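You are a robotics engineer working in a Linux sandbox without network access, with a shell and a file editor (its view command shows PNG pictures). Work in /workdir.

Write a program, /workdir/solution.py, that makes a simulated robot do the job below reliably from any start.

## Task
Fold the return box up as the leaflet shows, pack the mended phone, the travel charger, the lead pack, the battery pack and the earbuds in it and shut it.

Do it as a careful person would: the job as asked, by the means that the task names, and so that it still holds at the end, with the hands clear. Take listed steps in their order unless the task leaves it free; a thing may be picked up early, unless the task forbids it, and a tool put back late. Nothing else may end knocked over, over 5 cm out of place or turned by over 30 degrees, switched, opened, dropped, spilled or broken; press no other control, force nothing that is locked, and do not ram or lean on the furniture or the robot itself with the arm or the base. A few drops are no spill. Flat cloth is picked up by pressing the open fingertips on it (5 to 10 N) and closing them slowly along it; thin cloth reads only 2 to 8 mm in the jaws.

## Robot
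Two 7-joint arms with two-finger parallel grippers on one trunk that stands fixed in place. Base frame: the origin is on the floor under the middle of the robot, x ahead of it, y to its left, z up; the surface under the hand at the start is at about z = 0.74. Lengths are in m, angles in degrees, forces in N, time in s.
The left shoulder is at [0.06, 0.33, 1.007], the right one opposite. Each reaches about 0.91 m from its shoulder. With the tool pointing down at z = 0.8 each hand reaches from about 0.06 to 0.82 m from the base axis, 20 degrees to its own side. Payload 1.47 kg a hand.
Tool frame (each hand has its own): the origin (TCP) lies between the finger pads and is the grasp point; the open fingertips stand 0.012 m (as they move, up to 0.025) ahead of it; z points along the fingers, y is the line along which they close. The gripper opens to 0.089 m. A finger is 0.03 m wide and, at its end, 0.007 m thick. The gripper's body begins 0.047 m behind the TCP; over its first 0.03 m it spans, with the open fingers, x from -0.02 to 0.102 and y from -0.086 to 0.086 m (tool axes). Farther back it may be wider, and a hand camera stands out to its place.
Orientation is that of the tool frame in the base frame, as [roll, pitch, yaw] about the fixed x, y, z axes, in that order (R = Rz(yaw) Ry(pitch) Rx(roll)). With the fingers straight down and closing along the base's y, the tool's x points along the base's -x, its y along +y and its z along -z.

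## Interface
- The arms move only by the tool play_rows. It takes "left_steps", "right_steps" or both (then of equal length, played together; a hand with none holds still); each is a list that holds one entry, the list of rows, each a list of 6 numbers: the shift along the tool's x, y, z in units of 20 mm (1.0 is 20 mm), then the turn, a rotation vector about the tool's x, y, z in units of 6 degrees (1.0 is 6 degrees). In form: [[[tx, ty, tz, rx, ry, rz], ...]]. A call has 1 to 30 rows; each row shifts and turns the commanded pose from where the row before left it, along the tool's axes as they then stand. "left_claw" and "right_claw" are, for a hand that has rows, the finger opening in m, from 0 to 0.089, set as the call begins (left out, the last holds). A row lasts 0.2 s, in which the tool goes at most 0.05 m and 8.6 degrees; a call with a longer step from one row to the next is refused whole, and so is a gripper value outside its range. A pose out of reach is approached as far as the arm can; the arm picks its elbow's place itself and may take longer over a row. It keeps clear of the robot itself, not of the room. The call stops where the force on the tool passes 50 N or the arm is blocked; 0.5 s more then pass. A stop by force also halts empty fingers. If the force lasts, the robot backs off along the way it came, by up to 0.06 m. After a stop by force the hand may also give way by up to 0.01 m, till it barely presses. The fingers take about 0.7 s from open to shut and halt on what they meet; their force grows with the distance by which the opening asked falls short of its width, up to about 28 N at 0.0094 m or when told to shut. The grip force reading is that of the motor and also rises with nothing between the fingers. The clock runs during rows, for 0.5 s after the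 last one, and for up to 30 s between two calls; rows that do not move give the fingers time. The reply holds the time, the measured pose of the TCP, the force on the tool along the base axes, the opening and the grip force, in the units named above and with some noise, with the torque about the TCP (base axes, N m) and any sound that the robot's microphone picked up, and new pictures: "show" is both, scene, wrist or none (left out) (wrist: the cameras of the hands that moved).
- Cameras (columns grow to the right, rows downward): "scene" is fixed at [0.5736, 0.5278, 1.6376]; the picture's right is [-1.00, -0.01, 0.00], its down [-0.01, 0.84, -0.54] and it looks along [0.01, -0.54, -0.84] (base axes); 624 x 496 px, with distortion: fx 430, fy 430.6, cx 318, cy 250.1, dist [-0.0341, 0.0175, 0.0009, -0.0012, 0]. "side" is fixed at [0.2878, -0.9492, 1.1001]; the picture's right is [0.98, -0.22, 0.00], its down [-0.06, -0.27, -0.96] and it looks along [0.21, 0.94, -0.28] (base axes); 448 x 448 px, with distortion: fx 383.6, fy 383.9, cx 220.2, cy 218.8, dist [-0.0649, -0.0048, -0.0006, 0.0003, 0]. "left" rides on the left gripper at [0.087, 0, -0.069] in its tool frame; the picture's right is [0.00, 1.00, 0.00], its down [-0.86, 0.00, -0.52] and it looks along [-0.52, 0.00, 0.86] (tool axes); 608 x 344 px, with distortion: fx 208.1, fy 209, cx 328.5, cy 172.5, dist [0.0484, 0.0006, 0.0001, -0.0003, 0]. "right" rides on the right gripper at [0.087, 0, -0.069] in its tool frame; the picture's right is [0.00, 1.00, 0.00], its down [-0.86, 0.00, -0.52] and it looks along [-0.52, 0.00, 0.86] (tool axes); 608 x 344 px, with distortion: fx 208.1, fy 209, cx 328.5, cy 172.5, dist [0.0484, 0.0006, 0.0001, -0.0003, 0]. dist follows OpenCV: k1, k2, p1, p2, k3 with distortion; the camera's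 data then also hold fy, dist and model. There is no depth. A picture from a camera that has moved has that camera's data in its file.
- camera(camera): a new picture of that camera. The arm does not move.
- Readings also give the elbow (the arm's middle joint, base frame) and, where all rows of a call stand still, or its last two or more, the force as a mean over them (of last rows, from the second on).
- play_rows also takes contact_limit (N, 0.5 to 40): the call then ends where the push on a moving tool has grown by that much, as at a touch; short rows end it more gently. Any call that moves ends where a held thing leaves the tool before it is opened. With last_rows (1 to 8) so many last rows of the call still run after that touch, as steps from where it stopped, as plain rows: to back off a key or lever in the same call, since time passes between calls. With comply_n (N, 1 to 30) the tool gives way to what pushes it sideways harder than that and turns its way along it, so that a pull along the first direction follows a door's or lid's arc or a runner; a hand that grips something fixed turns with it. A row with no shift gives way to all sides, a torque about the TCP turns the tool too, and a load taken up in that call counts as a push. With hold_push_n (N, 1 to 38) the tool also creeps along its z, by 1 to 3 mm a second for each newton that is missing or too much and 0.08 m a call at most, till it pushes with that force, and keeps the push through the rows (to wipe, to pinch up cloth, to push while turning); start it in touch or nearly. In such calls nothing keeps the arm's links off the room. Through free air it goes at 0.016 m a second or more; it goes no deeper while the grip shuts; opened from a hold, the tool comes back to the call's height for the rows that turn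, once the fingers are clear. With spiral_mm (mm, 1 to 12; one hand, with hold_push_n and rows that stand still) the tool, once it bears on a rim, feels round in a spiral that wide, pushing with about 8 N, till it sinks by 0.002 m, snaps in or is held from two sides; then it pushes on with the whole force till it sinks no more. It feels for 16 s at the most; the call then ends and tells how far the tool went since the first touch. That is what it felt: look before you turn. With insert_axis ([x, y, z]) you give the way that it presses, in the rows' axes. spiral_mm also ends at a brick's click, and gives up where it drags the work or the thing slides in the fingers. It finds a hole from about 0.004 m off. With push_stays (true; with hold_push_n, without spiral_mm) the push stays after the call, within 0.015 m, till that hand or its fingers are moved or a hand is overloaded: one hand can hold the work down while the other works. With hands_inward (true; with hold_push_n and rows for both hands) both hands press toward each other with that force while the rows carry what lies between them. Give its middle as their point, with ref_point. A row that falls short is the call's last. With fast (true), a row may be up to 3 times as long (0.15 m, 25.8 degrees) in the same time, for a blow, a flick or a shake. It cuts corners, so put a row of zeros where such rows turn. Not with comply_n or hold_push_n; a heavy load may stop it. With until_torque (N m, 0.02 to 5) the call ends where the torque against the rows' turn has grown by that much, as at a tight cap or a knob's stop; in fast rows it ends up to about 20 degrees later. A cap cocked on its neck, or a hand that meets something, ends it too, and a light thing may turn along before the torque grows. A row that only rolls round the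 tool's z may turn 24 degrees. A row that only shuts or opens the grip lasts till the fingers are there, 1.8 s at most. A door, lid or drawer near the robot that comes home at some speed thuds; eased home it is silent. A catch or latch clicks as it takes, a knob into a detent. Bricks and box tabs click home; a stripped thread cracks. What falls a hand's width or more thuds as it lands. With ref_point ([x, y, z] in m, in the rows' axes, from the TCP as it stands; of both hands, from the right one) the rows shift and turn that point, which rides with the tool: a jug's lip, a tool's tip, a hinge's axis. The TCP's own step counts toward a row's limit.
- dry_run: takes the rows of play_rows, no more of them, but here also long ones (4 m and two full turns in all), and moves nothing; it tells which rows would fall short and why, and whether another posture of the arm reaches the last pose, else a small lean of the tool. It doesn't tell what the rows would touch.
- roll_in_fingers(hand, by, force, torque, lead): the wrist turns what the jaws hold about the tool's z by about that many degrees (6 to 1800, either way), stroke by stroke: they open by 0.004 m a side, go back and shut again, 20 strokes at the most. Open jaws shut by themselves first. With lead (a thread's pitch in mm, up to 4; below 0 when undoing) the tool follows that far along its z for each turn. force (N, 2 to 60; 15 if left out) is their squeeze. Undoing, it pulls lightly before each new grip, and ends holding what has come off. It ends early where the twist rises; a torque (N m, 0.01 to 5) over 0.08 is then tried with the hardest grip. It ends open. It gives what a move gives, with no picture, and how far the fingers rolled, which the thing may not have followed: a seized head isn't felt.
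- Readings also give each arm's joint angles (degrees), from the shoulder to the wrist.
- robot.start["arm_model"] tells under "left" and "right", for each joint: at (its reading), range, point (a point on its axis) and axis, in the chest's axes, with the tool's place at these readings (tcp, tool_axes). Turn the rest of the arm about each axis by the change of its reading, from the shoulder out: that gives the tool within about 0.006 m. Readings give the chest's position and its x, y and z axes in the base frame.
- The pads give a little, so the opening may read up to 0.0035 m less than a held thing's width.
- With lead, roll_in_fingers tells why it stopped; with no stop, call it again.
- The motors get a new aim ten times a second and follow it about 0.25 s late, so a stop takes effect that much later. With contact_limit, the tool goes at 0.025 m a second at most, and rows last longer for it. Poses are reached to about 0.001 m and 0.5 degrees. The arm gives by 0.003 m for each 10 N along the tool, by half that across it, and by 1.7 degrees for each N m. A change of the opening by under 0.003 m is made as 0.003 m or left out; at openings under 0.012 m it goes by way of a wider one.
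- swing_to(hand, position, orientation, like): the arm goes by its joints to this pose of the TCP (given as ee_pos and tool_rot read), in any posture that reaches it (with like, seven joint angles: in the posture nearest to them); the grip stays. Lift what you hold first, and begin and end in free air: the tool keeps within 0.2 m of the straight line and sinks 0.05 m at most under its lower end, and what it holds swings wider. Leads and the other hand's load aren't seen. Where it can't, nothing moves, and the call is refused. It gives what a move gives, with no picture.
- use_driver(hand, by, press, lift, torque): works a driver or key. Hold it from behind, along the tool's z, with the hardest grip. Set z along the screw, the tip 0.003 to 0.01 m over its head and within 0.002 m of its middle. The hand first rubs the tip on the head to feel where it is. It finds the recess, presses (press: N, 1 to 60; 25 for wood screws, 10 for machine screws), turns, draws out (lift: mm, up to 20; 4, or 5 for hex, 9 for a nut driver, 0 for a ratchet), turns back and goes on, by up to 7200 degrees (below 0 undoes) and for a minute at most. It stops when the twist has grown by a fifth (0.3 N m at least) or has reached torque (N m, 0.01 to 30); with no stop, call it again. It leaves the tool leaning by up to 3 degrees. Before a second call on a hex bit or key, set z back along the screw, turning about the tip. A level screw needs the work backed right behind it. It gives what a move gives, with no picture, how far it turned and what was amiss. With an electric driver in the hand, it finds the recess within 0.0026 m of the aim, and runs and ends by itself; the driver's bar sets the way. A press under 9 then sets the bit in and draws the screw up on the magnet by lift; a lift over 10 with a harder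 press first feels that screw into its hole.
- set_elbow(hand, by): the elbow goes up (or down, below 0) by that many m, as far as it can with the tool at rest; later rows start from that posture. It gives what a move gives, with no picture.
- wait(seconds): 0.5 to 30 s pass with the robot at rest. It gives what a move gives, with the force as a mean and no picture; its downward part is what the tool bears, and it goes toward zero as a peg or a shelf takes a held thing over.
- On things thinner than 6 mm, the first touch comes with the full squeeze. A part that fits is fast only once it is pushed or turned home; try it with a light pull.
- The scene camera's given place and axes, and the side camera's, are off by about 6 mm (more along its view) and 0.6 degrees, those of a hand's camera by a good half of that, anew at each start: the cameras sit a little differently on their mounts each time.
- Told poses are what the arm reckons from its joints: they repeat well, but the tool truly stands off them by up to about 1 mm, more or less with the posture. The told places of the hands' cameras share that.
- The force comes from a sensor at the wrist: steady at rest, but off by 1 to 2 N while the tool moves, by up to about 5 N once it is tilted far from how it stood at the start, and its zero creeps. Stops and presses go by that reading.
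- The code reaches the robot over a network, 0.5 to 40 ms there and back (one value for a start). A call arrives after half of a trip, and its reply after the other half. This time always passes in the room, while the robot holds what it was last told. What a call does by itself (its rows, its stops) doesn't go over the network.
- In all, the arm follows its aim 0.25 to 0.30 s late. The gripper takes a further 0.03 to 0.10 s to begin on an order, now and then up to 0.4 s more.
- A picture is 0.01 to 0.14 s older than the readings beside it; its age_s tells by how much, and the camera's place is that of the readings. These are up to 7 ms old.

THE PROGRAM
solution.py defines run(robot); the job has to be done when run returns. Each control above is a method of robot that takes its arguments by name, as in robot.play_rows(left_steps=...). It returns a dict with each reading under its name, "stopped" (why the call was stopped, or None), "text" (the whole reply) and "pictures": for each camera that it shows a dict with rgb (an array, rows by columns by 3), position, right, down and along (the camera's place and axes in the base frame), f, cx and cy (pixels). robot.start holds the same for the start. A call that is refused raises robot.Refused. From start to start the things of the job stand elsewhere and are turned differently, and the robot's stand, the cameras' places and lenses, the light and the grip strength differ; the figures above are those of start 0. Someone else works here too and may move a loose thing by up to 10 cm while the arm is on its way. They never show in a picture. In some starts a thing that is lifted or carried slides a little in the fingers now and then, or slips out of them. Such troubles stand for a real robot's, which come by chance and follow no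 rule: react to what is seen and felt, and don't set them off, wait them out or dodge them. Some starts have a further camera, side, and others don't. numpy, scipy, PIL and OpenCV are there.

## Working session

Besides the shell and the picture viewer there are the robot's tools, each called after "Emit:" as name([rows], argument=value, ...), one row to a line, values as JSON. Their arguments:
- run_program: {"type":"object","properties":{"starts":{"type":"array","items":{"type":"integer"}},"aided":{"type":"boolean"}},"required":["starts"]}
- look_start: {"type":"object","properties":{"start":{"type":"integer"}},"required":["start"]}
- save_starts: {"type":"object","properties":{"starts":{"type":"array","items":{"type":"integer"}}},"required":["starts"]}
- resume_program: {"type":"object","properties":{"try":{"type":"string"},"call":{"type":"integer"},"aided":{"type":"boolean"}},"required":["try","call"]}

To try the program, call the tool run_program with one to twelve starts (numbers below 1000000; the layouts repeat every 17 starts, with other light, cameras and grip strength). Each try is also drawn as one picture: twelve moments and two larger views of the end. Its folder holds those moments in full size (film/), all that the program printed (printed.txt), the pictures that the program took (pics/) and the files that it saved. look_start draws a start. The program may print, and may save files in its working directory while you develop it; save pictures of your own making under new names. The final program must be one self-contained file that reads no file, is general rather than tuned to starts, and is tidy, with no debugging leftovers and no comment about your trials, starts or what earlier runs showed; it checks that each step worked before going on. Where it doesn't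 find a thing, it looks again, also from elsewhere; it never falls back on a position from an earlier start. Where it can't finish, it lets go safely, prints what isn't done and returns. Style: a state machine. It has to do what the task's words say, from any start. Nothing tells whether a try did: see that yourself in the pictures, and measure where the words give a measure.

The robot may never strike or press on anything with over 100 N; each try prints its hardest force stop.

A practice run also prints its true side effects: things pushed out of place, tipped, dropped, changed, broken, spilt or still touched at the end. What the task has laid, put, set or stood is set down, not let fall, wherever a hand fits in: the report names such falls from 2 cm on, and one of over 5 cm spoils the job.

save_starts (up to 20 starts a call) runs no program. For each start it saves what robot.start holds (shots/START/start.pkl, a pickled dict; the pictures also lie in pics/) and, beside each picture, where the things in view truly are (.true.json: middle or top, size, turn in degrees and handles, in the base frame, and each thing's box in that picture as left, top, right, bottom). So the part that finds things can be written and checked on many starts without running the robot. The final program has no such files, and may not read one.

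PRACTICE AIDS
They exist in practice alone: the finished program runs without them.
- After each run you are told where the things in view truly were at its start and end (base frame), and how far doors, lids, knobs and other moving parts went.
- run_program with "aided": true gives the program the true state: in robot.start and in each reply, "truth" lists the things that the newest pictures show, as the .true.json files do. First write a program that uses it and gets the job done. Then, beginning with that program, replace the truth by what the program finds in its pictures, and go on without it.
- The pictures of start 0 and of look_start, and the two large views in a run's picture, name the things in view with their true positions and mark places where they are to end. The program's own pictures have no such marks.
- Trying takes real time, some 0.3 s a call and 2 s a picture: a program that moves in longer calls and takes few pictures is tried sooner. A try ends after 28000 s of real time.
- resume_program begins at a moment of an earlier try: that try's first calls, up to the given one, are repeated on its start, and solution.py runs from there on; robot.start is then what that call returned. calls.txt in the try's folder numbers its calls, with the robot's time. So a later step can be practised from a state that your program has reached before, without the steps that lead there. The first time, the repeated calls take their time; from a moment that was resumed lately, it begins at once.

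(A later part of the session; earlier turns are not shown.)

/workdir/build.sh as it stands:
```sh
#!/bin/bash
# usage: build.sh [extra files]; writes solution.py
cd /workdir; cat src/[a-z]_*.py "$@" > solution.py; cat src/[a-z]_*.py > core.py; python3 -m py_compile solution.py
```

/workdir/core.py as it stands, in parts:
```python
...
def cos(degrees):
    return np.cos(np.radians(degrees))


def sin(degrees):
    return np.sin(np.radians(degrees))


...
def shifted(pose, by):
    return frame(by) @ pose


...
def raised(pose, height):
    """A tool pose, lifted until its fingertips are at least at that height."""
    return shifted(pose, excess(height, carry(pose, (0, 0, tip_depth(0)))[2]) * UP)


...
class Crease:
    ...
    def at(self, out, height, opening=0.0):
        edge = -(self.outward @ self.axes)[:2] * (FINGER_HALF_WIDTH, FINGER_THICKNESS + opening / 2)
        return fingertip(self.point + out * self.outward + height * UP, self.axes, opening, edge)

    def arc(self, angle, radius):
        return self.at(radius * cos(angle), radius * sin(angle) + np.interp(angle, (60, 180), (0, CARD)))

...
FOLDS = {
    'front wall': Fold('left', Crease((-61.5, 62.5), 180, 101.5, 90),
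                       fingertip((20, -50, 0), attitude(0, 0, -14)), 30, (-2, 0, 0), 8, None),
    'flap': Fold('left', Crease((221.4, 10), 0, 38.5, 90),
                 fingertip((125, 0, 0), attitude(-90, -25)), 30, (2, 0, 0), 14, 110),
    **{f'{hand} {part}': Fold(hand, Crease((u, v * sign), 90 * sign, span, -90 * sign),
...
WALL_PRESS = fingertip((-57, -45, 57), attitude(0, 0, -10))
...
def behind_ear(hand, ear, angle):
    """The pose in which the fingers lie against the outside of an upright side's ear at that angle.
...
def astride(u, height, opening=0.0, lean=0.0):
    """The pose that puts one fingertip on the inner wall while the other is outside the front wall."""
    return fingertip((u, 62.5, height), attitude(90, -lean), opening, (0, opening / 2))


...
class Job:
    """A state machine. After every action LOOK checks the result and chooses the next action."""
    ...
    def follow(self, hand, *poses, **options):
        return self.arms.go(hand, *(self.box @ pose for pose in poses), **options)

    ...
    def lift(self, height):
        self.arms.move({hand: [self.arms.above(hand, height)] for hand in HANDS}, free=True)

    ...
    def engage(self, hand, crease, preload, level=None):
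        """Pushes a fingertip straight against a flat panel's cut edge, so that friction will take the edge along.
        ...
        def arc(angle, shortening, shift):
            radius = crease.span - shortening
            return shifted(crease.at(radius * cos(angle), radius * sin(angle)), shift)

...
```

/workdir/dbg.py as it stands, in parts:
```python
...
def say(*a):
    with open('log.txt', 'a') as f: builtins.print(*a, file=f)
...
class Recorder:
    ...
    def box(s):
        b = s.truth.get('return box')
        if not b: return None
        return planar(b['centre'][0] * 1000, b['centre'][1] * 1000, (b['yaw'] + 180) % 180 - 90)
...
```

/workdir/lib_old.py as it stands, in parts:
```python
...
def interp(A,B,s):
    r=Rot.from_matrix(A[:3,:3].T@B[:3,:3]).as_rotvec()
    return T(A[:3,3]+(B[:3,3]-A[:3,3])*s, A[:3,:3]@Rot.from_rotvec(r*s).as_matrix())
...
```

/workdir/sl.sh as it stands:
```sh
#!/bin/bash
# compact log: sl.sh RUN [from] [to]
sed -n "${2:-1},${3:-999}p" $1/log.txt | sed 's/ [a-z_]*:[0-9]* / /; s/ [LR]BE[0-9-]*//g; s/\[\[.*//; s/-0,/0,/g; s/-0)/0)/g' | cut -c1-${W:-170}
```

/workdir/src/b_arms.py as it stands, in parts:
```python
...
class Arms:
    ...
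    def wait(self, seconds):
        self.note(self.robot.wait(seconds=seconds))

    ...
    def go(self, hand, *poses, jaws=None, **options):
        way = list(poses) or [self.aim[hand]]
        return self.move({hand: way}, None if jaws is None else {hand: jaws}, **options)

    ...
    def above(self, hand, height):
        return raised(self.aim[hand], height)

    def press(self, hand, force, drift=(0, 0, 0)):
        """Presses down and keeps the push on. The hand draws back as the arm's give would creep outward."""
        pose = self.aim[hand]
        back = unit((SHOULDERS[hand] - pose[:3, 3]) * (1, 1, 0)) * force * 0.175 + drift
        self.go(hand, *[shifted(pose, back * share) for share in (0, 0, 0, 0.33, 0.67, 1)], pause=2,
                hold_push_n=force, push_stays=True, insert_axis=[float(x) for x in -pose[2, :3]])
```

Emit:
run_program(starts=[102,105], aided=true)

```text
start 102: the program ran to its end; ended at 335 s after 206 calls; force stops 0; side effects: none; picture: runs/046_start102/film.png
truly, at the start (base frame, m): return box middle [0.567, 0.0, 0.741], turned -59.0 degrees; mended phone middle [0.384, 0.333, 0.748], turned 27.0 degrees; return box inside top [0.569, 0.001, 0.743], turned -59.0 degrees; travel charger middle [0.543, 0.266, 0.751], turned -50.0 degrees; lead pack middle [0.384, -0.193, 0.75], turned -8.0 degrees; battery pack middle [0.475, -0.32, 0.748], turned 21.0 degrees; earbuds middle [0.554, -0.256, 0.751], turned -55.0 degrees; return box leaflet middle [0.737, -0.355, 0.873], turned -90.0 degrees; return box left side middle [0.497, 0.116, 0.741], turned to 0.0 degrees (shut 90.0, open 0.0); return box left front ear middle [0.423, 0.07, 0.741], turned to -0.0 degrees (shut 90.0, open 0.0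); return box right front ear middle [0.563, -0.16, 0.741], turned to -0.0 degrees (shut 90.0, open 0.0); return box left back ear middle [0.57, 0.16, 0.741], turned to 0.0 degrees (shut 90.0, open 0.0); return box right side middle [0.638, -0.115, 0.741], turned to 0.0 degrees (shut 90.0, open 0.0); return box left lid wing middle [0.646, 0.194, 0.741], turned to 0.0 degrees (shut 90.0, open 0.0); return box front wall middle [0.495, -0.044, 0.741], turned to -0.0 degrees (shut 90.0, open 0.0); return box wall top middle [0.472, -0.058, 0.741], turned to -0.0 degrees (shut 90.0, open 0.0)
truly, at the end (base frame, m): return box middle [0.451, 0.081, 0.741], turned -83.0 degrees; mended phone middle [0.384, 0.333, 0.748], turned 27.0 degrees; return box inside top [0.453, 0.082, 0.743], turned -83.0 degrees; travel charger middle [0.543, 0.266, 0.751], turned -50.0 degrees; lead pack middle [0.384, -0.193, 0.75], turned -8.0 degrees; battery pack middle [0.475, -0.32, 0.748], turned 21.0 degrees; earbuds middle [0.554, -0.256, 0.751], turned -55.0 degrees; return box left side middle [0.436, 0.193, 0.765], turned to 86.0 degrees (shut 90.0, open 0.0); return box left front ear middle [0.379, 0.157, 0.767], turned to 84.2 degrees (shut 90.0, open 0.0); return box left back ear middle [0.501, 0.175, 0.767], turned to 83.3 degrees (shut 90.0, open 0.0); shallow cell frame middle [0.403, 0.475, 0.746], turned -90.0 degrees; return box inner wall middle [0.382, 0.072, 0.793], turned to 68.9 degrees (shut 90.0, open 0.0); power bank lid middle [0.49, 0.475, 0.751], turned -90.0 degrees; return box wall top middle [0.361, 0.069, 0.782], turned to 38.5 degrees (shut 90.0, open 0.0); return box front wall middle [0.375, 0.071, 0.76], turned to 51.6 degrees (shut 90.0, open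 0.0); power bank sleeve middle [0.58, 0.475, 0.781], turned -90.0 degrees
truly, parts that move: return box left side turns from 90 (shut) to 0 (open) degrees: 0 at the start, 0 to 147.2 on the way, 86 at the end; return box left front ear turns from 90 (shut) to 0 (open) degrees: -0 at the start, -29.8 to 137.9 on the way, 84.2 at the end; return box right front ear turns from 90 (shut) to 0 (open) degrees: -0 at the start, -28.8 to 139.3 on the way, 83.9 at the end; return box left back ear turns from 90 (shut) to 0 (open) degrees: 0 at the start, -29.7 to 145.4 on the way, 83.3 at the end; return box right side turns from 90 (shut) to 0 (open) degrees: 0 at the start, 0 to 146.9 on the way, 85.6 at the end; return box left lid wing turns from 90 (shut) to 0 (open) degrees: 0 at the start, 0 to 0 on the way, 0 at the end; return box front wall turns from 90 (shut) to 0 (open) degrees: -0 at the start, -0.1 to 93.1 on the way, 51.6 at the end; return box wall top turns from 90 (shut) to 0 (open) degrees: -0 at the start, -0 to 76.1 on the way, 38.5 at the end
FRONT_WALL (front wall): the front wall does not come up
FRONT_WALL (front wall): the front wall does not come up
Not done: front wall, left wing, right wing, flap, raising the lid, packing, shutting the lid

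start 105: the program ran to its end; ended at 270 s after 168 calls; force stops 0; side effects: mended phone was let fall 4 cm into its place; picture: runs/046_start105/film.png
truly, at the start (base frame, m): return box middle [0.49, 0.008, 0.741], turned -93.0 degrees; mended phone middle [0.486, 0.217, 0.748], turned 61.0 degrees; return box inside top [0.491, 0.008, 0.743], turned -93.0 degrees; travel charger middle [0.617, 0.27, 0.751], turned -141.0 degrees; lead pack middle [0.46, -0.296, 0.75], turned -52.0 degrees; battery pack middle [0.602, -0.211, 0.748], turned 92.0 degrees; earbuds middle [0.601, -0.31, 0.751], turned -92.0 degrees; return box left front ear middle [0.41, 0.148, 0.741], turned to -0.0 degrees (shut 90.0, open 0.0); return box left side middle [0.498, 0.143, 0.741], turned to 0.0 degrees (shut 90.0, open 0.0); return box front wall middle [0.405, 0.013, 0.741], turned to -0.0 degrees (shut 90.0, open 0.0); return box wall top middle [0.378, 0.014, 0.741], turned to -0.0 degrees (shut 90.0, open 0.0); return box left back ear middle [0.582, 0.138, 0.741], turned to 0.0 degrees (shut 90.0, open 0.0); return box inner wall middle [0.351, 0.016, 0.741], turned to -0.0 degrees (shut 90.0, open 0.0); return box back wall middle [0.575, 0.003, 0.741], turned to -0.0 degrees (shut 90.0, open 0.0); return box right front ear middle [0.395, -0.122, 0.741], turned to -0.0 degrees (shut 90.0, open 0.0); return box right side middle [0.482, -0.127, 0.741], turned to 0.0 degrees (shut 90.0, open 0.0)
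truly, at the end (base frame, m): return box middle [0.498, 0.006, 0.741], turned -94.0 degrees; mended phone middle [0.497, 0.28, 0.748], turned 53.0 degrees; return box inside top [0.5, 0.006, 0.743], turned -94.0 degrees; travel charger middle [0.617, 0.27, 0.751], turned -141.0 degrees; lead pack middle [0.46, -0.296, 0.75], turned -52.0 degrees; battery pack middle [0.602, -0.211, 0.748], turned 92.0 degrees; earbuds middle [0.601, -0.31, 0.751], turned -92.0 degrees; shallow cell frame middle [0.453, 0.425, 0.746], turned -90.0 degrees; power bank lid middle [0.54, 0.425, 0.751], turned -90.0 degrees; return box left front ear middle [0.443, 0.094, 0.767], turned to 84.3 degrees (shut 90.0, open 0.0); return box left side middle [0.505, 0.119, 0.765], turned to 85.8 degrees (shut 90.0, open 0.0); return box right side middle [0.491, -0.107, 0.765], turned to 85.5 degrees (shut 90.0, open 0.0); return box right front ear middle [0.432, -0.075, 0.767], turned to 84.1 degrees (shut 90.0, open 0.0); power bank sleeve middle [0.63, 0.425, 0.781], turned -90.0 degrees; return box right back ear middle [0.554, -0.085, 0.767], turned to 82.9 degrees (shut 90.0, open 0.0); return box left back ear middle [0.565, 0.089, 0.767], turned to 83.9 degrees (shut 90.0, open 0.0)
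truly, parts that move: return box left front ear turns from 90 (shut) to 0 (open) degrees: -0 at the start, -27.9 to 140.8 on the way, 84.3 at the end; return box left side turns from 90 (shut) to 0 (open) degrees: 0 at the start, 0 to 146.5 on the way, 85.8 at the end; return box front wall turns from 90 (shut) to 0 (open) degrees: -0 at the start, -0.1 to 95.3 on the way, 53.2 at the end; return box wall top turns from 90 (shut) to 0 (open) degrees: -0 at the start, -0.8 to 83.3 on the way, 41.8 at the end; return box left back ear turns from 90 (shut) to 0 (open) degrees: 0 at the start, -27.9 to 146.2 on the way, 83.9 at the end; return box inner wall turns from 90 (shut) to 0 (open) degrees: -0 at the start, -1.3 to 121.2 on the way, 67.3 at the end; return box back wall turns from 90 (shut) to 0 (open) degrees: -0 at the start, -0.2 to 0.2 on the way, 0 at the end; return box right front ear turns from 90 (shut) to 0 (open) degrees: -0 at the start, -27.9 to 139 on the way, 84.1 at the end
PARK (left side): the load left the fingers
FRONT_WALL (front wall): the front wall does not come up
Not done: front wall, left wing, right wing, flap, raising the lid, packing, shutting the lid
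```

```bash
cd /workdir && cat > seg.sh <<'E'
#!/bin/bash
# seg.sh RUN STATE_PATTERN [n]: the n-th stretch of the log that begins with that STATE line
awk -v pat="^STATE $2" -v n=${3:-1} '$0~pat{k++; if(k==n){p=1; print substr($0,1,70); next}} /^STATE/{if(p){print substr($0,1,70); exit}} p' $1/log.txt | sed 's/ [a-z_]*:[0-9]* / /; s/ [LR]BE[0-9-]*//g; s/-0,/0,/g; s/-0)/0)/g' | cut -c1-${W:-170}
E
chmod +x seg.sh; ./seg.sh runs/046_start102 FRONT; ./seg.sh runs/046_start105 FRONT | tail -n +14
```

```text
STATE FRONT_WALL front wall call 100 178s [438.3  78.8   8.6]   [[10, 
#101 182s L(-176,62,30.3) F(0,0,0) R(20,-51,4.0) F(0,0,0) | LFE78 RFE80 RS82 B(438,80,8)
#102 184s R(22,-50,2.6) F(1,-1,29) | LFE78 RFE80 RS82 B(439,81,8)
  track front wall err [-0.  -1.3  0.8] {} 
#105 186s L(-177,62,2.7) F(1,1,0) | LFE78 RFE80 RS82 B(439,81,8)
#106 188s L(-176,62,2.6) F(1,0,0) | LFE78 RFE80 RS82 B(439,81,8)
#107 189s L(-176,62,-0.2) F(0,0,0) | LFE78 RFE80 RS82 B(439,81,8)
#108 190s L(-176,61,-1.0) F(0,0,0) | LFE78 RFE80 RS82 B(439,81,8)
#109 191s L(-168,62,0.1) F(-6,-1,1) | LFE78 RFE80 RS82 B(440,81,8)
#110 195s L(-140,65,42.7) F(-11,6,10) | LFE78 RFE80 RS82 WT29 IW27 B(443,81,7)
#111 196s L(-178,62,27.9) F(1,0,0) | LFE78 RFE80 RS82 WT10 IW9 B(443,81,7)
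  track front wall err [ 0.4 -0.4  0.4] {'wall top': (0, 10), 'inner wall': (0, 9)} 
#114 198s L(-176,62,3.5) F(1,0,0) | LFE78 RFE80 RS82 WT10 IW9 B(443,81,7)
#115 199s L(-176,62,3.4) F(1,0,0) | LFE78 RFE80 RS82 WT10 IW9 B(443,81,7)
#116 200s L(-174,63,1.2) F(-8,1,2) | LFE78 RFE80 RS82 WT9 IW8 B(443,81,7)
#117 202s L(-174,63,1.8) F(-6,0,2) | LFE78 RFE80 RS82 WT9 IW8 B(443,81,7)
#118 206s L(-37,62,73.5) F(-2,1,3) | LS81 LFE96 RFE95 RS80 FW91 WT31 IW20 B(444,81,6)
  track front wall err [-0.3  1.   0.4] {'front wall': (0, 91), 'wall top': (0, 31), 'inner wall': (0, 20)} 
#121 209s L(-23,60,53.6) F(-13,5,30) | LS81 LFE111 RFE107 RS81 FW93 WT37 IW52 B(444,81,6)
#122 212s L(-22,60,50.7) F(-8,2,22) R(21,-52,2.6) F(3,0,30) | LS83 LFE111 RFE108 RS83 FW92 WT41 IW53 B(444,81,6)
#123 213s L(-23,62,60.5) F(1,-1,3) | LS83 LFE93 RFE94 RS83 FW90 WT38 IW43 B(444,81,6)
#124 215s L(-52,62,60.4) F(-1,0,2) w55.9 | LS83 LFE93 RFE94 RS83 FW91 WT38 IW43 B(444,81,6)
#125 216s L(-49,62,48.0) F(-1,0,3) w55.9 | LS83 LFE94 RFE94 RS83 FW91 WT39 IW44 B(444,81,6)
#126 217s L(-44,62,42.3) F(-1,0,3) w50.4 | LS83 LFE95 RFE95 RS83 FW91 WT45 IW49 B(444,81,6)
#127 219s L(-42,62,34.8) F(0,1,5) w47.5 | LS83 LFE95 RFE95 RS83 FW91 WT46 IW60 B(444,81,6)
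#128 220s L(-44,61,27.8) F(1,0,5) w41.3 | LS84 LFE94 RFE94 RS84 FW91 WT43 IW77 B(444,81,6)
#129 222s L(-48,61,24.6) F(2,0,2) w32.4 | LS85 LFE89 RFE89 RS85 FW88 WT42 IW94 B(444,81,6)
#130 223s L(-50,61,23.6) F(3,-1,0) w26.9 | LS86 LFE89 RFE89 RS86 FW89 WT42 IW103 B(444,81,6)
#131 224s L(-53,62,22.9) F(4,-2,0) w21.6 | LS86 LFE90 RFE90 RS86 FW89 WT43 IW111 B(444,82,6)
#132 226s L(-57,61,22.2) F(2,-2,0) w14.4 | LS87 LFE90 RFE90 RS87 FW90 WT47 IW120 B(443,82,7)
#133 228s L(-58,62,22.2) F(0,0,0) w10.1 | LS88 LFE90 RFE90 RS88 FW91 WT54 IW122 B(443,82,7)
#134 229s R(11,-55,49.2) F(0,0,0) | LS88 LFE90 RFE90 RS88 FW91 WT56 IW122 B(444,82,7)
#135 230s R(-57,-45,57.3) F(0,0,0) | LS88 LFE90 RFE90 RS88 FW91 WT58 IW121 B(444,82,6)
#136 232s R(-56,-45,52.4) F(-1,0,17) | LS88 LFE90 RFE90 RS88 FW90 WT60 IW120 B(445,83,7)
#137 234s L(-57,62,22.4) F(3,1,0) w13.9 | LS88 LFE90 RFE90 RS88 FW90 WT60 IW112 B(444,83,7)
#138 235s L(-57,62,21.9) F(2,-1,2) w17.5 | LS88 LFE90 RFE90 RS88 FW90 WT62 IW108 B(444,83,7)
#139 237s L(-58,62,22.8) F(2,0,0) w35.5 | LS88 LFE90 RFE90 RS88 FW90 WT62 IW91 B(444,83,7)
#140 238s L(-59,62,100.1) F(1,1,0) w35.5 | LS88 LFE90 RFE90 RS88 FW90 WT58 IW71 B(444,83,7)
#141 240s R(-55,-45,50.7) F(1,1,28) | LS89 LFE90 RFE90 RS89 FW90 WT76 IW70 B(444,83,7)
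#142 241s L(-58,62,100.7) F(0,1,0) w35.5 R(-62,-50,81.6) F(0,0,0) | LS86 LFE84 RFE84 RS86 FW52 WT39 IW69 B(450,80,8)
#143 244s L(50,120,189.6) F(1,0,0) R(51,-120,189.5) F(0,0,0) | LS86 LFE84 RFE84 RS86 WT39 IW69 B(450,80,8)
  locate front wall err [-0.1 -0.  -0.4] {'wall top': (65, 39), 'inner wall': (46, 69)} 
  things {'mend': '1,1', 'trav': '1,0', 'earb': '1,0', 'lead': '1,1', 'batt': '1,0'}
STATE FRONT_WALL front wall call 145 244s [449.9  80.    7.6]   [[-9, 
#105 178s L(-176,63,3.0) F(0,0,-1) | LFE80 WT9 IW9 RFE80 RS82 B(495,8,-5)
#106 180s L(-172,62,0.6) F(-4,-1,0) | LFE80 WT10 IW9 RFE80 RS82 B(495,8,-5)
#107 181s L(-172,63,-0.1) F(-5,1,1) | LFE80 WT9 IW9 RFE80 RS82 B(495,8,-5)
#108 185s L(-37,63,73.1) F(-3,0,2) | LFE103 LS79 FW93 WT28 IW20 RFE103 RS80 B(495,8,-5)
  track front wall err [ 1.3 -1.   0.2] {'front wall': (0, 93), 'wall top': (0, 28), 'inner wall': (0, 20), 'right front ear': (81, 103)} 
#111 188s L(-24,62,55.7) F(-18,6,31) | LFE121 LS79 FW95 WT50 IW29 RFE125 RS78 B(495,8,-5)
#112 192s L(-24,62,54.2) F(-16,7,27) R(19,-51,2.6) F(3,-1,28) | LFE123 LS81 FW95 WT52 IW30 RFE126 RS80 B(495,8,-5)
#113 193s L(-23,63,60.0) F(-2,0,2) | LFE109 LS80 FW93 WT51 IW26 RFE108 RS80 B(495,8,-5)
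#114 194s L(-51,63,60.4) F(-1,0,2) w56.3 | LFE103 LS81 FW92 WT50 IW26 RFE102 RS82 B(495,8,-5)
#115 195s L(-47,63,49.5) F(-1,1,5) w56.9 | LFE103 LS81 FW92 WT50 IW27 RFE102 RS82 B(495,8,-5)
#116 196s L(-42,63,45.8) F(0,2,7) w51.7 | LFE102 LS82 FW92 WT49 IW36 RFE102 RS82 B(495,8,-5)
#117 198s L(-41,63,40.2) F(-2,3,12) w49.7 | LFE100 LS83 FW91 WT50 IW46 RFE100 RS83 B(495,8,-5)
#118 199s L(-44,63,27.9) F(0,0,1) w40.3 stopped in row 3 (left hand): the held thing left the tool; the commanded pose is now the measured one | LFE93 LS86 FW90 WT55 IW66
#119 200s L(-44,63,26.9) F(-1,3,5) w40.0 | LFE94 LS86 FW91 WT56 IW66 RFE94 RS86 B(495,8,-5)
#120 201s L(-48,63,23.6) F(-2,1,4) w33.7 | LFE89 LS86 FW87 WT53 IW84 RFE89 RS86 B(495,8,-5)
#121 203s L(-52,62,21.6) F(-2,0,0) w25.2 | LFE89 LS86 FW88 WT54 IW96 RFE89 RS86 B(495,8,-5)
#122 204s L(-55,62,21.0) F(0,0,0) w19.6 | LFE90 LS87 FW89 WT54 IW106 RFE90 RS87 B(495,8,-5)
#123 205s L(-57,62,20.4) F(0,0,-1) w14.8 | LFE90 LS87 FW90 WT56 IW113 RFE90 RS87 B(495,8,-5)
#124 207s L(-59,63,20.5) F(-3,2,0) w9.2 | LFE90 LS88 FW91 WT58 IW121 RFE90 RS88 B(495,8,-5)
#125 208s R(9,-54,49.2) F(-1,0,0) | LFE90 LS88 FW91 WT59 IW121 RFE90 RS88 B(497,8,-5)
#126 209s R(-57,-45,56.2) F(-1,0,0) | LFE90 LS88 FW91 WT59 IW121 RFE90 RS88 B(497,8,-5)
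#127 211s R(-56,-44,52.5) F(-3,-1,18) | LFE90 LS88 FW90 WT60 IW120 RFE90 RS88 B(497,9,-4)
#128 213s L(-57,62,20.8) F(3,2,-1) w13.7 | LFE90 LS88 FW90 WT64 IW110 RFE90 RS88 B(497,9,-4)
#129 214s L(-57,62,20.9) F(2,-1,0) w17.3 | LFE90 LS88 FW90 WT66 IW106 RFE90 RS88 B(497,9,-4)
#130 215s L(-58,62,21.5) F(1,0,1) w36.4 | LFE90 LS88 FW90 WT67 IW87 RFE90 RS88 B(497,9,-4)
#131 216s L(-59,62,99.0) F(0,1,-1) w36.0 | LFE90 LS88 FW90 WT62 IW70 RFE90 RS88 B(497,9,-4)
#132 218s R(-55,-44,49.7) F(1,1,28) | LFE90 LS89 FW90 WT83 IW69 RFE90 RS89 B(497,9,-4)
#133 220s L(-58,62,99.7) F(0,0,-1) w36.0 R(-62,-50,79.3) F(0,0,0) | LFE84 LS86 FW53 WT42 IW67 RFE84 RS86 B(498,5,-4)
#134 224s L(50,121,190.2) F(0,1,-1) R(50,-119,191.3) F(0,1,-1) | LFE84 LS86 WT42 IW67 RFE84 RS86 B(498,5,-4)
  locate front wall err [ 0.1 -1.4  0.5] {'front wall': (44, 53), 'wall top': (77, 42), 'inner wall': (34, 67)} 
  things {'trav': '2,1', 'earb': '2,0', 'lead': '1,1', 'batt': '1,1', 'mend': '1,1'}
STATE FRONT_WALL front wall call 136 224s [498.    3.6  -3.5]   [[18, 
```

```bash
cd /workdir && cat > exp/s1.py <<'E'
def _run(robot):
    j = Job(robot); j.arms.wait(0.5); j.box = REC.box()
    j.follow('left', astride(-42, 75), pause=2)
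    for u, h in ((-39, 67), (-36, 59), (-33, 51), (-31, 43)):
        j.follow('left', astride(u, h), pause=2)
    j.arms.wait(3)
    j.follow('left', astride(-31, 50), astride(-31, 58), pause=1)
    for u, height, opening, lean in ((-31, 58, 52, 0), (-28, 56, 52, 20), (-25, 49, 48, 20), (-24, 40, 44, 20),
                                         (-27, 31, 40, 18), (-33, 25, 32, 14), (-39, 21, 25, 8), (-46, 18, 18, 3),
                                         (-51, 16, 12, 0)):
        j.follow('left', astride(u, height, opening, lean), jaws=opening, pause=2)
    j.follow('left', astride(-58.5, 16), jaws=0, pause=4)
    j.arms.go('right', j.arms.above('right', 70), free=True)
    j.follow('right', raised(WALL_PRESS, 70), WALL_PRESS)
    j.arms.press('right', 35)
    for opening in (11, 14, 36):
        j.follow('left', jaws=opening, pause=3)
    j.arms.go('left', j.arms.above('left', 100), free=True)
    j.lift(100)
E
./build.sh dbg.py exp/s1.py; awk '/^STATE SIDE right/{p=1;next} /^STATE/{p=0} p' runs/046_start105/log.txt | sed 's/ [a-z_]*:[0-9]* / /' | cut -c1-150 | tail -n +9
```

```text
#73 115s R(-16,-165,25.4) F(-1,-13,4) | LFE80 LS81 LBE84 RS33 B(491,7,-3)
#74 117s R(-15,-179,2.0) F(-0,0,0) | LFE80 LS81 LBE84 RS11 B(491,7,-3)
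#75 119s R(-14,-133,38.1) F(1,-3,0) | LFE80 LS81 LBE84 RS83 B(491,7,-3)
#76 121s R(-14,-96,24.4) F(-5,-10,11) | LFE80 LS81 LBE84 RFE-18 RS144 RBE-18 B(491,7,-3)
#77 128s L(23,63,2.5) F(-3,4,28) R(-14,-94,22.8) F(-3,-7,7) | LFE80 LS81 LBE84 RFE-28 RS147 RBE-28 B(491,8,-3)
#78 129s R(-15,-146,74.7) F(-0,0,0) | LFE80 LS81 LBE84 RFE-12 RS86 RBE-12 B(491,7,-3)
#79 130s R(-15,-146,75.5) F(-0,-0,0) | LFE80 LS81 LBE84 RFE-12 RS86 RBE-12 B(491,7,-3)
#80 134s R(-40,-74,8.0) F(-0,1,-0) | LFE80 LS81 LBE84 RFE138 RS86 B(491,7,-3)
#81 138s L(23,63,2.4) F(-3,4,28) R(-39,-75,8.4) F(-0,1,-0) | LFE80 LS81 LBE84 RFE139 RS84 B(492,7,-3)
#82 140s R(-68,-73,74.2) F(0,0,-0) | LFE80 LS81 LBE84 RFE80 RS81 B(492,7,-3)
#83 141s R(-68,-72,75.3) F(-0,0,-0) | LFE80 LS81 LBE84 RFE80 RS81 B(492,7,-3)
#84 146s R(36,-80,9.0) F(1,0,-0) | LFE80 LS81 LBE84 RFE80 RS83 RBE144 B(492,7,-3)
#85 150s L(23,62,2.4) F(-2,4,27) R(36,-80,8.8) F(1,1,0) | LFE80 LS81 LBE84 RFE80 RS83 RBE144 B(492,7,-3)
#86 152s R(73,-72,76.3) F(-0,0,-0) | LFE80 LS81 LBE84 RS82 RBE83 B(492,7,-3)
#87 153s L(16,63,82.1) F(0,-0,-0) R(74,-73,100.9) F(0,0,-0) | LFE80 LS81 LBE84 RFE80 RS82 RBE83 B(489,8,-3)
#88 157s L(51,119,190.3) F(0,1,-0) R(50,-121,189.6) F(0,1,-1) | LFE80 LS81 LBE84 RFE80 RS82 RBE83 B(489,8,-3)
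  locate right side err [ 0.2 -1.8 -0.2] {} 
  things {'trav': '2,1', 'earb': '2,1', 'lead': '1,1', 'batt': '1,1', 'mend': '1,1'}
```

Emit:
resume_program(try="runs/046_start105", call=108, aided=true)

```text
start 105: the program ran to its end; ended at 221 s after 26 calls; force stops 0; side effects: mended phone was let fall 4 cm into its place; picture: runs/047_start105/film.png
truly, at the start (base frame, m): return box middle [0.49, 0.008, 0.741], turned -93.0 degrees; mended phone middle [0.486, 0.217, 0.748], turned 61.0 degrees; return box inside top [0.491, 0.008, 0.743], turned -93.0 degrees; travel charger middle [0.617, 0.27, 0.751], turned -141.0 degrees; lead pack middle [0.46, -0.296, 0.75], turned -52.0 degrees; battery pack middle [0.602, -0.211, 0.748], turned 92.0 degrees; earbuds middle [0.601, -0.31, 0.751], turned -92.0 degrees; return box left front ear middle [0.41, 0.148, 0.741], turned to -0.0 degrees (shut 90.0, open 0.0); return box left side middle [0.498, 0.143, 0.741], turned to 0.0 degrees (shut 90.0, open 0.0); return box front wall middle [0.405, 0.013, 0.741], turned to -0.0 degrees (shut 90.0, open 0.0); return box wall top middle [0.378, 0.014, 0.741], turned to -0.0 degrees (shut 90.0, open 0.0); return box left back ear middle [0.582, 0.138, 0.741], turned to 0.0 degrees (shut 90.0, open 0.0); return box inner wall middle [0.351, 0.016, 0.741], turned to -0.0 degrees (shut 90.0, open 0.0); return box back wall middle [0.575, 0.003, 0.741], turned to -0.0 degrees (shut 90.0, open 0.0); return box right front ear middle [0.395, -0.122, 0.741], turned to -0.0 degrees (shut 90.0, open 0.0); return box right side middle [0.482, -0.127, 0.741], turned to 0.0 degrees (shut 90.0, open 0.0)
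truly, at the end (base frame, m): return box middle [0.492, 0.004, 0.742], turned -95.0 degrees; mended phone middle [0.497, 0.28, 0.748], turned 53.0 degrees; return box inside top [0.494, 0.004, 0.743], turned -95.0 degrees; travel charger middle [0.617, 0.27, 0.751], turned -141.0 degrees; lead pack middle [0.46, -0.296, 0.75], turned -52.0 degrees; battery pack middle [0.602, -0.211, 0.748], turned 92.0 degrees; earbuds middle [0.601, -0.31, 0.751], turned -92.0 degrees; return box wall top middle [0.434, 0.009, 0.789], turned to 86.4 degrees (shut 90.0, open 0.0); return box right front ear middle [0.428, -0.074, 0.765], turned to 89.6 degrees (shut 90.0, open 0.0); return box inner wall middle [0.438, 0.008, 0.766], turned to 92.7 degrees (shut 90.0, open 0.0); return box front wall middle [0.431, 0.009, 0.765], turned to 89.4 degrees (shut 90.0, open 0.0); return box left front ear middle [0.441, 0.091, 0.765], turned to 89.6 degrees (shut 90.0, open 0.0); return box right side middle [0.483, -0.108, 0.765], turned to 89.1 degrees (shut 90.0, open 0.0); return box left side middle [0.501, 0.115, 0.765], turned to 89.1 degrees (shut 90.0, open 0.0); return box right back ear middle [0.547, -0.086, 0.766], turned to 83.0 degrees (shut 90.0, open 0.0); return box left back ear middle [0.56, 0.084, 0.766], turned to 83.9 degrees (shut 90.0, open 0.0)
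truly, parts that move: return box left front ear turns from 90 (shut) to 0 (open) degrees: -0 at the start, -27.9 to 140.8 on the way, 89.6 at the end; return box left side turns from 90 (shut) to 0 (open) degrees: 0 at the start, 0 to 146.5 on the way, 89.1 at the end; return box front wall turns from 90 (shut) to 0 (open) degrees: -0 at the start, -0.1 to 92.6 on the way, 89.4 at the end; return box wall top turns from 90 (shut) to 0 (open) degrees: -0 at the start, -0.8 to 86.4 on the way, 86.4 at the end; return box left back ear turns from 90 (shut) to 0 (open) degrees: 0 at the start, -27.9 to 146.2 on the way, 83.9 at the end; return box inner wall turns from 90 (shut) to 0 (open) degrees: -0 at the start, -1.3 to 122.3 on the way, 92.7 at the end; return box back wall turns from 90 (shut) to 0 (open) degrees: -0 at the start, -0.2 to 0.2 on the way, -0.2 at the end; return box right front ear turns from 90 (shut) to 0 (open) degrees: -0 at the start, -27.9 to 139 on the way, 89.6 at the end
```

```bash
cd /workdir && ./sl.sh runs/047_start105
```

```text
#1 186s L(461,73,73.0) F(-3,1,2) R(511,-45,2.7) F(2,-2,30) | RS79 IW20 LFE103 RFE103 WT28 FW93 LS79 B(495,8,-5)
#2 188s L(459,73,75.3) F(-2,-1,1) | RS79 IW19 LFE102 RFE102 WT25 FW92 LS79 B(495,8,-5)
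#3 189s L(463,73,69.9) F(-1,0,4) | RS79 IW24 LFE102 RFE102 WT32 FW92 LS79 B(495,8,-5)
#4 190s L(467,73,63.2) F(1,0,6) | RS79 IW27 LFE102 RFE102 WT42 FW92 LS79 B(495,8,-5)
#5 191s L(469,73,57.2) F(-4,2,11) | RS80 IW45 LFE102 RFE102 WT38 FW92 LS80 B(495,8,-5)
#6 192s L(470,72,53.8) F(-10,4,20) | RS80 IW57 LFE101 RFE101 WT34 FW92 LS80 B(495,8,-5)
#7 196s L(471,72,51.6) F(-6,2,15) R(511,-45,2.7) F(3,-2,29) | RS82 IW57 LFE101 RFE101 WT38 FW92 LS82 B(495,8,-5)
#8 197s L(470,72,59.2) F(-1,-1,2) | RS82 IW48 LFE94 RFE94 WT34 FW91 LS82 B(495,8,-5)
#9 198s L(445,75,59.7) F(0,0,2) w52.4 | RS82 IW47 LFE94 RFE94 WT33 FW91 LS82 B(495,8,-5)
#10 199s L(450,75,48.9) F(-1,1,3) w52.7 | RS82 IW48 LFE94 RFE94 WT34 FW91 LS82 B(495,8,-5)
#11 201s L(455,75,43.7) F(-1,2,4) w48.8 | RS82 IW53 LFE95 RFE95 WT39 FW91 LS82 B(495,8,-5)
#12 202s L(458,74,37.6) F(-1,3,8) w46.1 | RS82 IW66 LFE95 RFE95 WT39 FW91 LS82 B(495,8,-5)
#13 203s L(457,74,32.9) F(-4,5,15) w42.5 | RS83 IW83 LFE93 RFE93 WT34 FW91 LS83 B(495,8,-5)
#14 204s L(454,75,30.7) F(-6,4,18) w36.0 | RS84 IW95 LFE92 RFE92 WT34 FW91 LS84 B(495,8,-5)
#15 205s L(451,75,28.9) F(-7,4,20) w27.2 | RS85 IW102 LFE92 RFE92 WT37 FW91 LS85 B(495,8,-5)
#16 206s L(448,75,25.9) F(-5,3,16) w23.2 | RS86 IW109 LFE90 RFE90 WT40 FW89 LS86 B(495,8,-5)
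#17 208s L(445,75,21.8) F(-5,4,15) w15.1 | RS87 IW119 LFE90 RFE90 WT46 FW90 LS87 B(495,8,-5)
#18 209s L(442,75,19.9) F(-6,3,12) w9.5 | RS88 IW122 LFE90 RFE90 WT56 FW91 LS88 B(495,8,-5)
#19 210s R(501,-46,49.1) F(0,0,0) | RS88 IW121 LFE90 RFE90 WT58 FW91 LS88 B(498,7,-5)
#20 212s R(434,-33,56.7) F(0,0,0) | RS88 IW120 LFE90 RFE90 WT59 FW91 LS88 B(498,7,-5)
#21 214s R(436,-32,51.1) F(-6,-3,33) | RS88 IW110 LFE90 RFE90 WT70 FW90 LS88 B(498,7,-5)
#22 216s L(445,74,18.0) F(1,1,-1) w10.8 heard: click, click | RS89 IW94 LFE90 RFE90 WT85 FW91 LS89 B(498,7,-5)
#23 217s L(445,74,18.2) F(0,1,-1) w13.7 | RS89 IW94 LFE90 RFE90 WT86 FW91 LS89 B(498,7,-5)
#24 219s L(445,74,19.1) F(0,1,-1) w35.6 | RS89 IW93 LFE90 RFE90 WT86 FW91 LS89 B(498,7,-5)
#25 220s L(442,76,99.5) F(0,0,-1) w35.6 | RS89 IW93 LFE90 RFE90 WT86 FW91 LS89 B(498,8,-5)
#26 221s L(443,75,99.4) F(0,1,-1) w35.6 R(430,-36,76.5) F(0,0,0) | RS89 IW93 LFE90 RFE90 WT86 FW89 LS89 B(492,4,-5)
```

```bash
cd /workdir && cat > exp/s1.py <<'E'
def _run(robot):
    j = Job(robot); j.arms.wait(0.5); j.box = REC.box()
    hand, crease, *_, preload, peak = FOLDS['right side']; span, grip = crease.span, crease.span - 9
    for _ in range(4): j.arms.wait(5)
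    j.follow(hand, *(crease.arc(angle, grip) for angle in np.arange(peak - 18, 100, -18)),
                    crease.arc(85, span - 4), crease.arc(72, span + 3), raised(crease.arc(72, span + 20), 75), pause=1)
    j.arms.wait(5)
    for ear, top in (('back', 135), ('front', 152)):
        start = behind_ear(hand, ear, -45)
        j.follow(hand, raised(start, 75), raised(start, 22), start, *(behind_ear(hand, ear, angle) for angle in np.linspace(-30, top, 12)))
        j.arms.wait(4)
        j.follow(hand, *(behind_ear(hand, ear, angle) for angle in (127, 112, 97)))
        j.follow(hand, raised(behind_ear(hand, ear, 97), 75))
    j.follow(hand, raised(crease.arc(70, span), 75), crease.arc(70, grip), crease.arc(95, grip), pause=2)
    j.arms.wait(3)
    j.follow(hand, crease.arc(70, grip), pause=2)
    j.arms.wait(5)
E
./build.sh dbg.py exp/s1.py
```

```text
(no output)
```

Emit:
resume_program(try="runs/046_start105", call=76, aided=true)

```text
start 105: the program ran to its end; ended at 187 s after 19 calls; force stops 0; side effects: px box is still touched; mended phone was let fall 4 cm into its place; picture: runs/048_start105/film.png
truly, at the start (base frame, m): return box middle [0.49, 0.008, 0.741], turned -93.0 degrees; mended phone middle [0.486, 0.217, 0.748], turned 61.0 degrees; return box inside top [0.491, 0.008, 0.743], turned -93.0 degrees; travel charger middle [0.617, 0.27, 0.751], turned -141.0 degrees; lead pack middle [0.46, -0.296, 0.75], turned -52.0 degrees; battery pack middle [0.602, -0.211, 0.748], turned 92.0 degrees; earbuds middle [0.601, -0.31, 0.751], turned -92.0 degrees; return box left front ear middle [0.41, 0.148, 0.741], turned to -0.0 degrees (shut 90.0, open 0.0); return box left side middle [0.498, 0.143, 0.741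], turned to 0.0 degrees (shut 90.0, open 0.0); return box front wall middle [0.405, 0.013, 0.741], turned to -0.0 degrees (shut 90.0, open 0.0); return box wall top middle [0.378, 0.014, 0.741], turned to -0.0 degrees (shut 90.0, open 0.0); return box left back ear middle [0.582, 0.138, 0.741], turned to 0.0 degrees (shut 90.0, open 0.0); return box inner wall middle [0.351, 0.016, 0.741], turned to -0.0 degrees (shut 90.0, open 0.0); return box back wall middle [0.575, 0.003, 0.741], turned to -0.0 degrees (shut 90.0, open 0.0); return box right front ear middle [0.395, -0.122, 0.741], turned to -0.0 degrees (shut 90.0, open 0.0); return box right side middle [0.482, -0.127, 0.741], turned to 0.0 degrees (shut 90.0, open 0.0)
truly, at the end (base frame, m): return box middle [0.494, 0.008, 0.741], turned -93.0 degrees; mended phone middle [0.497, 0.28, 0.748], turned 53.0 degrees; return box inside top [0.496, 0.008, 0.743], turned -93.0 degrees; travel charger middle [0.617, 0.27, 0.751], turned -141.0 degrees; lead pack middle [0.46, -0.296, 0.75], turned -52.0 degrees; battery pack middle [0.602, -0.211, 0.748], turned 92.0 degrees; earbuds middle [0.601, -0.31, 0.751], turned -92.0 degrees; return box right side middle [0.489, -0.104, 0.765], turned to 88.2 degrees (shut 90.0, open 0.0); return box left back ear middle [0.559, 0.094, 0.769], turned to 84.0 degrees (shut 90.0, open 0.0); return box left side middle [0.5, 0.123, 0.765], turned to 81.1 degrees (shut 90.0, open 0.0); return box right front ear middle [0.426, -0.072, 0.766], turned to 78.4 degrees (shut 90.0, open 0.0); return box left front ear middle [0.435, 0.098, 0.769], turned to 80.3 degrees (shut 90.0, open 0.0); return box back wall middle [0.579, 0.004, 0.741], turned to 0.2 degrees (shut 90.0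, open 0.0); return box right back ear middle [0.553, -0.081, 0.766], turned to 78.2 degrees (shut 90.0, open 0.0); return box front wall middle [0.409, 0.012, 0.742], turned to -0.0 degrees (shut 90.0, open 0.0); return box wall top middle [0.382, 0.013, 0.742], turned to 0.5 degrees (shut 90.0, open 0.0)
truly, parts that move: return box left front ear turns from 90 (shut) to 0 (open) degrees: -0 at the start, -27.9 to 140.8 on the way, 80.3 at the end; return box left side turns from 90 (shut) to 0 (open) degrees: 0 at the start, 0 to 146.5 on the way, 81.1 at the end; return box front wall turns from 90 (shut) to 0 (open) degrees: -0 at the start, -0 to -0 on the way, -0 at the end; return box wall top turns from 90 (shut) to 0 (open) degrees: -0 at the start, -0 to 0.5 on the way, 0.5 at the end; return box left back ear turns from 90 (shut) to 0 (open) degrees: 0 at the start, -27.9 to 146.2 on the way, 84 at the end; return box inner wall turns from 90 (shut) to 0 (open) degrees: -0 at the start, -0 to -0 on the way, -0 at the end; return box back wall turns from 90 (shut) to 0 (open) degrees: -0 at the start, -0 to 0.2 on the way, 0.2 at the end; return box right front ear turns from 90 (shut) to 0 (open) degrees: -0 at the start, -28 to 136.5 on the way, 78.4 at the end
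```

```bash
cd /workdir && sed 's/ [a-z_]*:[0-9]* / /; s/L([^)]*) F([^)]*)//; s/L[A-Z]*[0-9]* //g' runs/048_start105/log.txt | cut -c1-150
```

```text
#1 122s  R(471,-88,23.2) F(-4,-8,8) | RS146 RFE-26 RBE-26 B(491,7,-3)
#2 128s  R(471,-88,22.8) F(-3,-7,7) | RS147 RFE-28 RBE-28 B(491,8,-3)
#3 133s  R(471,-88,22.9) F(-3,-7,7) | RS147 RFE-28 RBE-28 B(492,8,-3)
#4 139s  R(472,-87,22.9) F(-3,-7,7) | RS147 RFE-28 RBE-28 B(492,8,-3)
#5 144s  R(472,-87,22.7) F(-3,-7,7) | RS147 RFE-28 RBE-28 B(492,8,-3)
#6 146s R(468,-135,70.7) F(0,0,0) | RS88 RFE-13 RBE-13 B(492,8,-3)
#7 152s  R(468,-135,70.6) F(-0,0,-0) | RS88 RFE-13 RBE-13 B(492,8,-3)
#8 156s R(526,-69,5.2) F(2,1,2) | RS88 RFE-13 RBE135 B(492,7,-3)
#9 161s  R(525,-70,4.9) F(2,-0,2) | RS88 RFE-13 RBE136 B(492,7,-4)
#10 162s R(559,-65,3.5) F(0,0,0) | RS86 RBE94 B(492,7,-4)
#11 164s R(559,-66,70.6) F(0,0,-0) | RS84 RBE78 B(492,7,-4)
#12 169s R(452,-62,5.6) F(-4,2,6) | RS88 RFE136 RBE78 B(494,8,-3)
#13 173s  R(452,-62,5.5) F(-3,2,6) | RS88 RFE136 RBE78 B(494,8,-3)
#14 174s R(420,-58,3.1) F(0,0,2) | RS86 RFE98 B(494,8,-3)
#15 175s R(420,-59,69.7) F(0,0,0) | RS85 RFE78 B(494,8,-3)
#16 177s R(470,-118,32.8) F(-1,-11,2) | RS92 RFE78 RBE78 B(494,8,-3)
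#17 181s  R(470,-118,32.8) F(-1,-11,1) | RS92 RFE78 RBE78 B(494,8,-3)
#18 182s R(468,-126,31.1) F(0,0,-0) | RS88 RFE78 RBE78 B(494,8,-3)
#19 187s  R(468,-126,31.0) F(0,0,-0) | RS88 RFE78 RBE78 B(494,8,-3)
```

```bash
cd /workdir && cat > exp/s1.py <<'E'
def _run(robot):
    j = Job(robot); j.arms.wait(0.5); j.box = REC.box()
    hand, crease, *_, preload, _ = FOLDS['front wall']
    def arc(angle, shortening, shift):
        radius = crease.span - shortening
        return shifted(crease.at(radius * cos(angle), radius * sin(angle)), shift)
    shift, zero = j.engage(hand, crease, 6, level=1.5)
    say('shift', shift)
    j.follow(hand, *(arc(angle, np.interp(angle, (0, 12, 22), (0, 6, 12)), shift) for angle in (3, 7, 12, 17, 22)), pause=2)
    for out, z in ((72, 40), (61, 44), (50, 44), (39, 42), (34, 53), (24, 63), (8, 69), (-10, 69), (-22, 66)):
        j.follow(hand, crease.at(out, z), pause=2)
    for u, h in ((-37, 59), (-32, 51), (-29, 43)):
        j.follow('left', astride(u, h), pause=2)
    j.arms.wait(3)
    j.follow('left', astride(-31, 50), astride(-31, 58), pause=1)
    for u, height, opening, lean in ((-31, 58, 52, 0), (-28, 56, 52, 20), (-25, 49, 48, 20), (-24, 40, 44, 20),
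                                         (-27, 31, 40, 18), (-33, 25, 32, 14), (-39, 22, 25, 8), (-46, 20, 18, 3),
                                         (-51, 20, 12, 0)):
        j.follow('left', astride(u, height, opening, lean), jaws=opening, pause=2)
    j.follow('left', astride(-58.5, 20), jaws=0, pause=4)
E
sed -i "s/^def _run(robot):\$/def _run(robot):\n    Job.go_on = _go; Job(robot).go_on()\ndef _go(j):/; s/j = Job(robot); j.arms/j.arms/" exp/s1.py; sed -i 's/def _go(j):/def _go(self):\n    j = self/' exp/s1.py; ./build.sh dbg.py exp/s1.py
```

```text
(no output)
```

Emit:
resume_program(try="runs/046_start105", call=101, aided=true)

```text
start 105: the program ran to its end; ended at 213 s after 29 calls; force stops 0; side effects: px box is still touched; px box left front ear is still touched; mended phone was let fall 4 cm into its place; picture: runs/049_start105/film.png
truly, at the start (base frame, m): return box middle [0.49, 0.008, 0.741], turned -93.0 degrees; mended phone middle [0.486, 0.217, 0.748], turned 61.0 degrees; return box inside top [0.491, 0.008, 0.743], turned -93.0 degrees; travel charger middle [0.617, 0.27, 0.751], turned -141.0 degrees; lead pack middle [0.46, -0.296, 0.75], turned -52.0 degrees; battery pack middle [0.602, -0.211, 0.748], turned 92.0 degrees; earbuds middle [0.601, -0.31, 0.751], turned -92.0 degrees; return box left front ear middle [0.41, 0.148, 0.741], turned to -0.0 degrees (shut 90.0, open 0.0); return box left side middle [0.498, 0.143, 0.741], turned to 0.0 degrees (shut 90.0, open 0.0); return box front wall middle [0.405, 0.013, 0.741], turned to -0.0 degrees (shut 90.0, open 0.0); return box wall top middle [0.378, 0.014, 0.741], turned to -0.0 degrees (shut 90.0, open 0.0); return box left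 back ear middle [0.582, 0.138, 0.741], turned to 0.0 degrees (shut 90.0, open 0.0); return box inner wall middle [0.351, 0.016, 0.741], turned to -0.0 degrees (shut 90.0, open 0.0); return box back wall middle [0.575, 0.003, 0.741], turned to -0.0 degrees (shut 90.0, open 0.0); return box right front ear middle [0.395, -0.122, 0.741], turned to -0.0 degrees (shut 90.0, open 0.0); return box right side middle [0.482, -0.127, 0.741], turned to 0.0 degrees (shut 90.0, open 0.0)
truly, at the end (base frame, m): return box middle [0.495, 0.008, 0.741], turned -95.0 degrees; mended phone middle [0.497, 0.28, 0.748], turned 53.0 degrees; return box inside top [0.497, 0.008, 0.743], turned -95.0 degrees; lead pack middle [0.46, -0.296, 0.75], turned -52.0 degrees; battery pack middle [0.602, -0.211, 0.748], turned 92.0 degrees; earbuds middle [0.601, -0.31, 0.751], turned -92.0 degrees; return box left front ear middle [0.445, 0.1, 0.77], turned to 90.2 degrees (shut 90.0, open 0.0); return box right back ear middle [0.548, -0.086, 0.768], turned to 83.0 degrees (shut 90.0, open 0.0); return box right side middle [0.485, -0.106, 0.765], turned to 81.7 degrees (shut 90.0, open 0.0); return box front wall middle [0.41, 0.016, 0.746], turned to 9.8 degrees (shut 90.0, open 0.0); return box left side middle [0.505, 0.123, 0.765], turned to 80.5 degrees (shut 90.0, open 0.0); return box wall top middle [0.385, 0.018, 0.752], turned to 38.6 degrees (shut 90.0, open 0.0); return box right front ear middle [0.424, -0.072, 0.769], turned to 79.6 degrees (shut 90.0, open 0.0); return box back wall middle [0.58, 0.001, 0.741], turned to 0.1 degrees (shut 90.0, open 0.0); return box inner wall middle [0.372, 0.019, 0.775], turned to 12.8 degrees (shut 90.0, open 0.0); return box left back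 ear middle [0.564, 0.092, 0.769], turned to 84.0 degrees (shut 90.0, open 0.0)
truly, parts that move: return box left front ear turns from 90 (shut) to 0 (open) degrees: -0 at the start, -0 to 90.2 on the way, 90.2 at the end; return box left side turns from 90 (shut) to 0 (open) degrees: 0 at the start, 0 to 81.2 on the way, 80.5 at the end; return box front wall turns from 90 (shut) to 0 (open) degrees: -0 at the start, -0.1 to 31 on the way, 9.8 at the end; return box wall top turns from 90 (shut) to 0 (open) degrees: -0 at the start, -0.8 to 74.4 on the way, 38.6 at the end; return box left back ear turns from 90 (shut) to 0 (open) degrees: 0 at the start, 0 to 84.1 on the way, 84 at the end; return box inner wall turns from 90 (shut) to 0 (open) degrees: -0 at the start, -1.3 to 31.1 on the way, 12.8 at the end; return box back wall turns from 90 (shut) to 0 (open) degrees: -0 at the start, -0 to 0.2 on the way, 0.1 at the end; return box right front ear turns from 90 (shut) to 0 (open) degrees: -0 at the start, -27.9 to 139 on the way, 79.6 at the end
```

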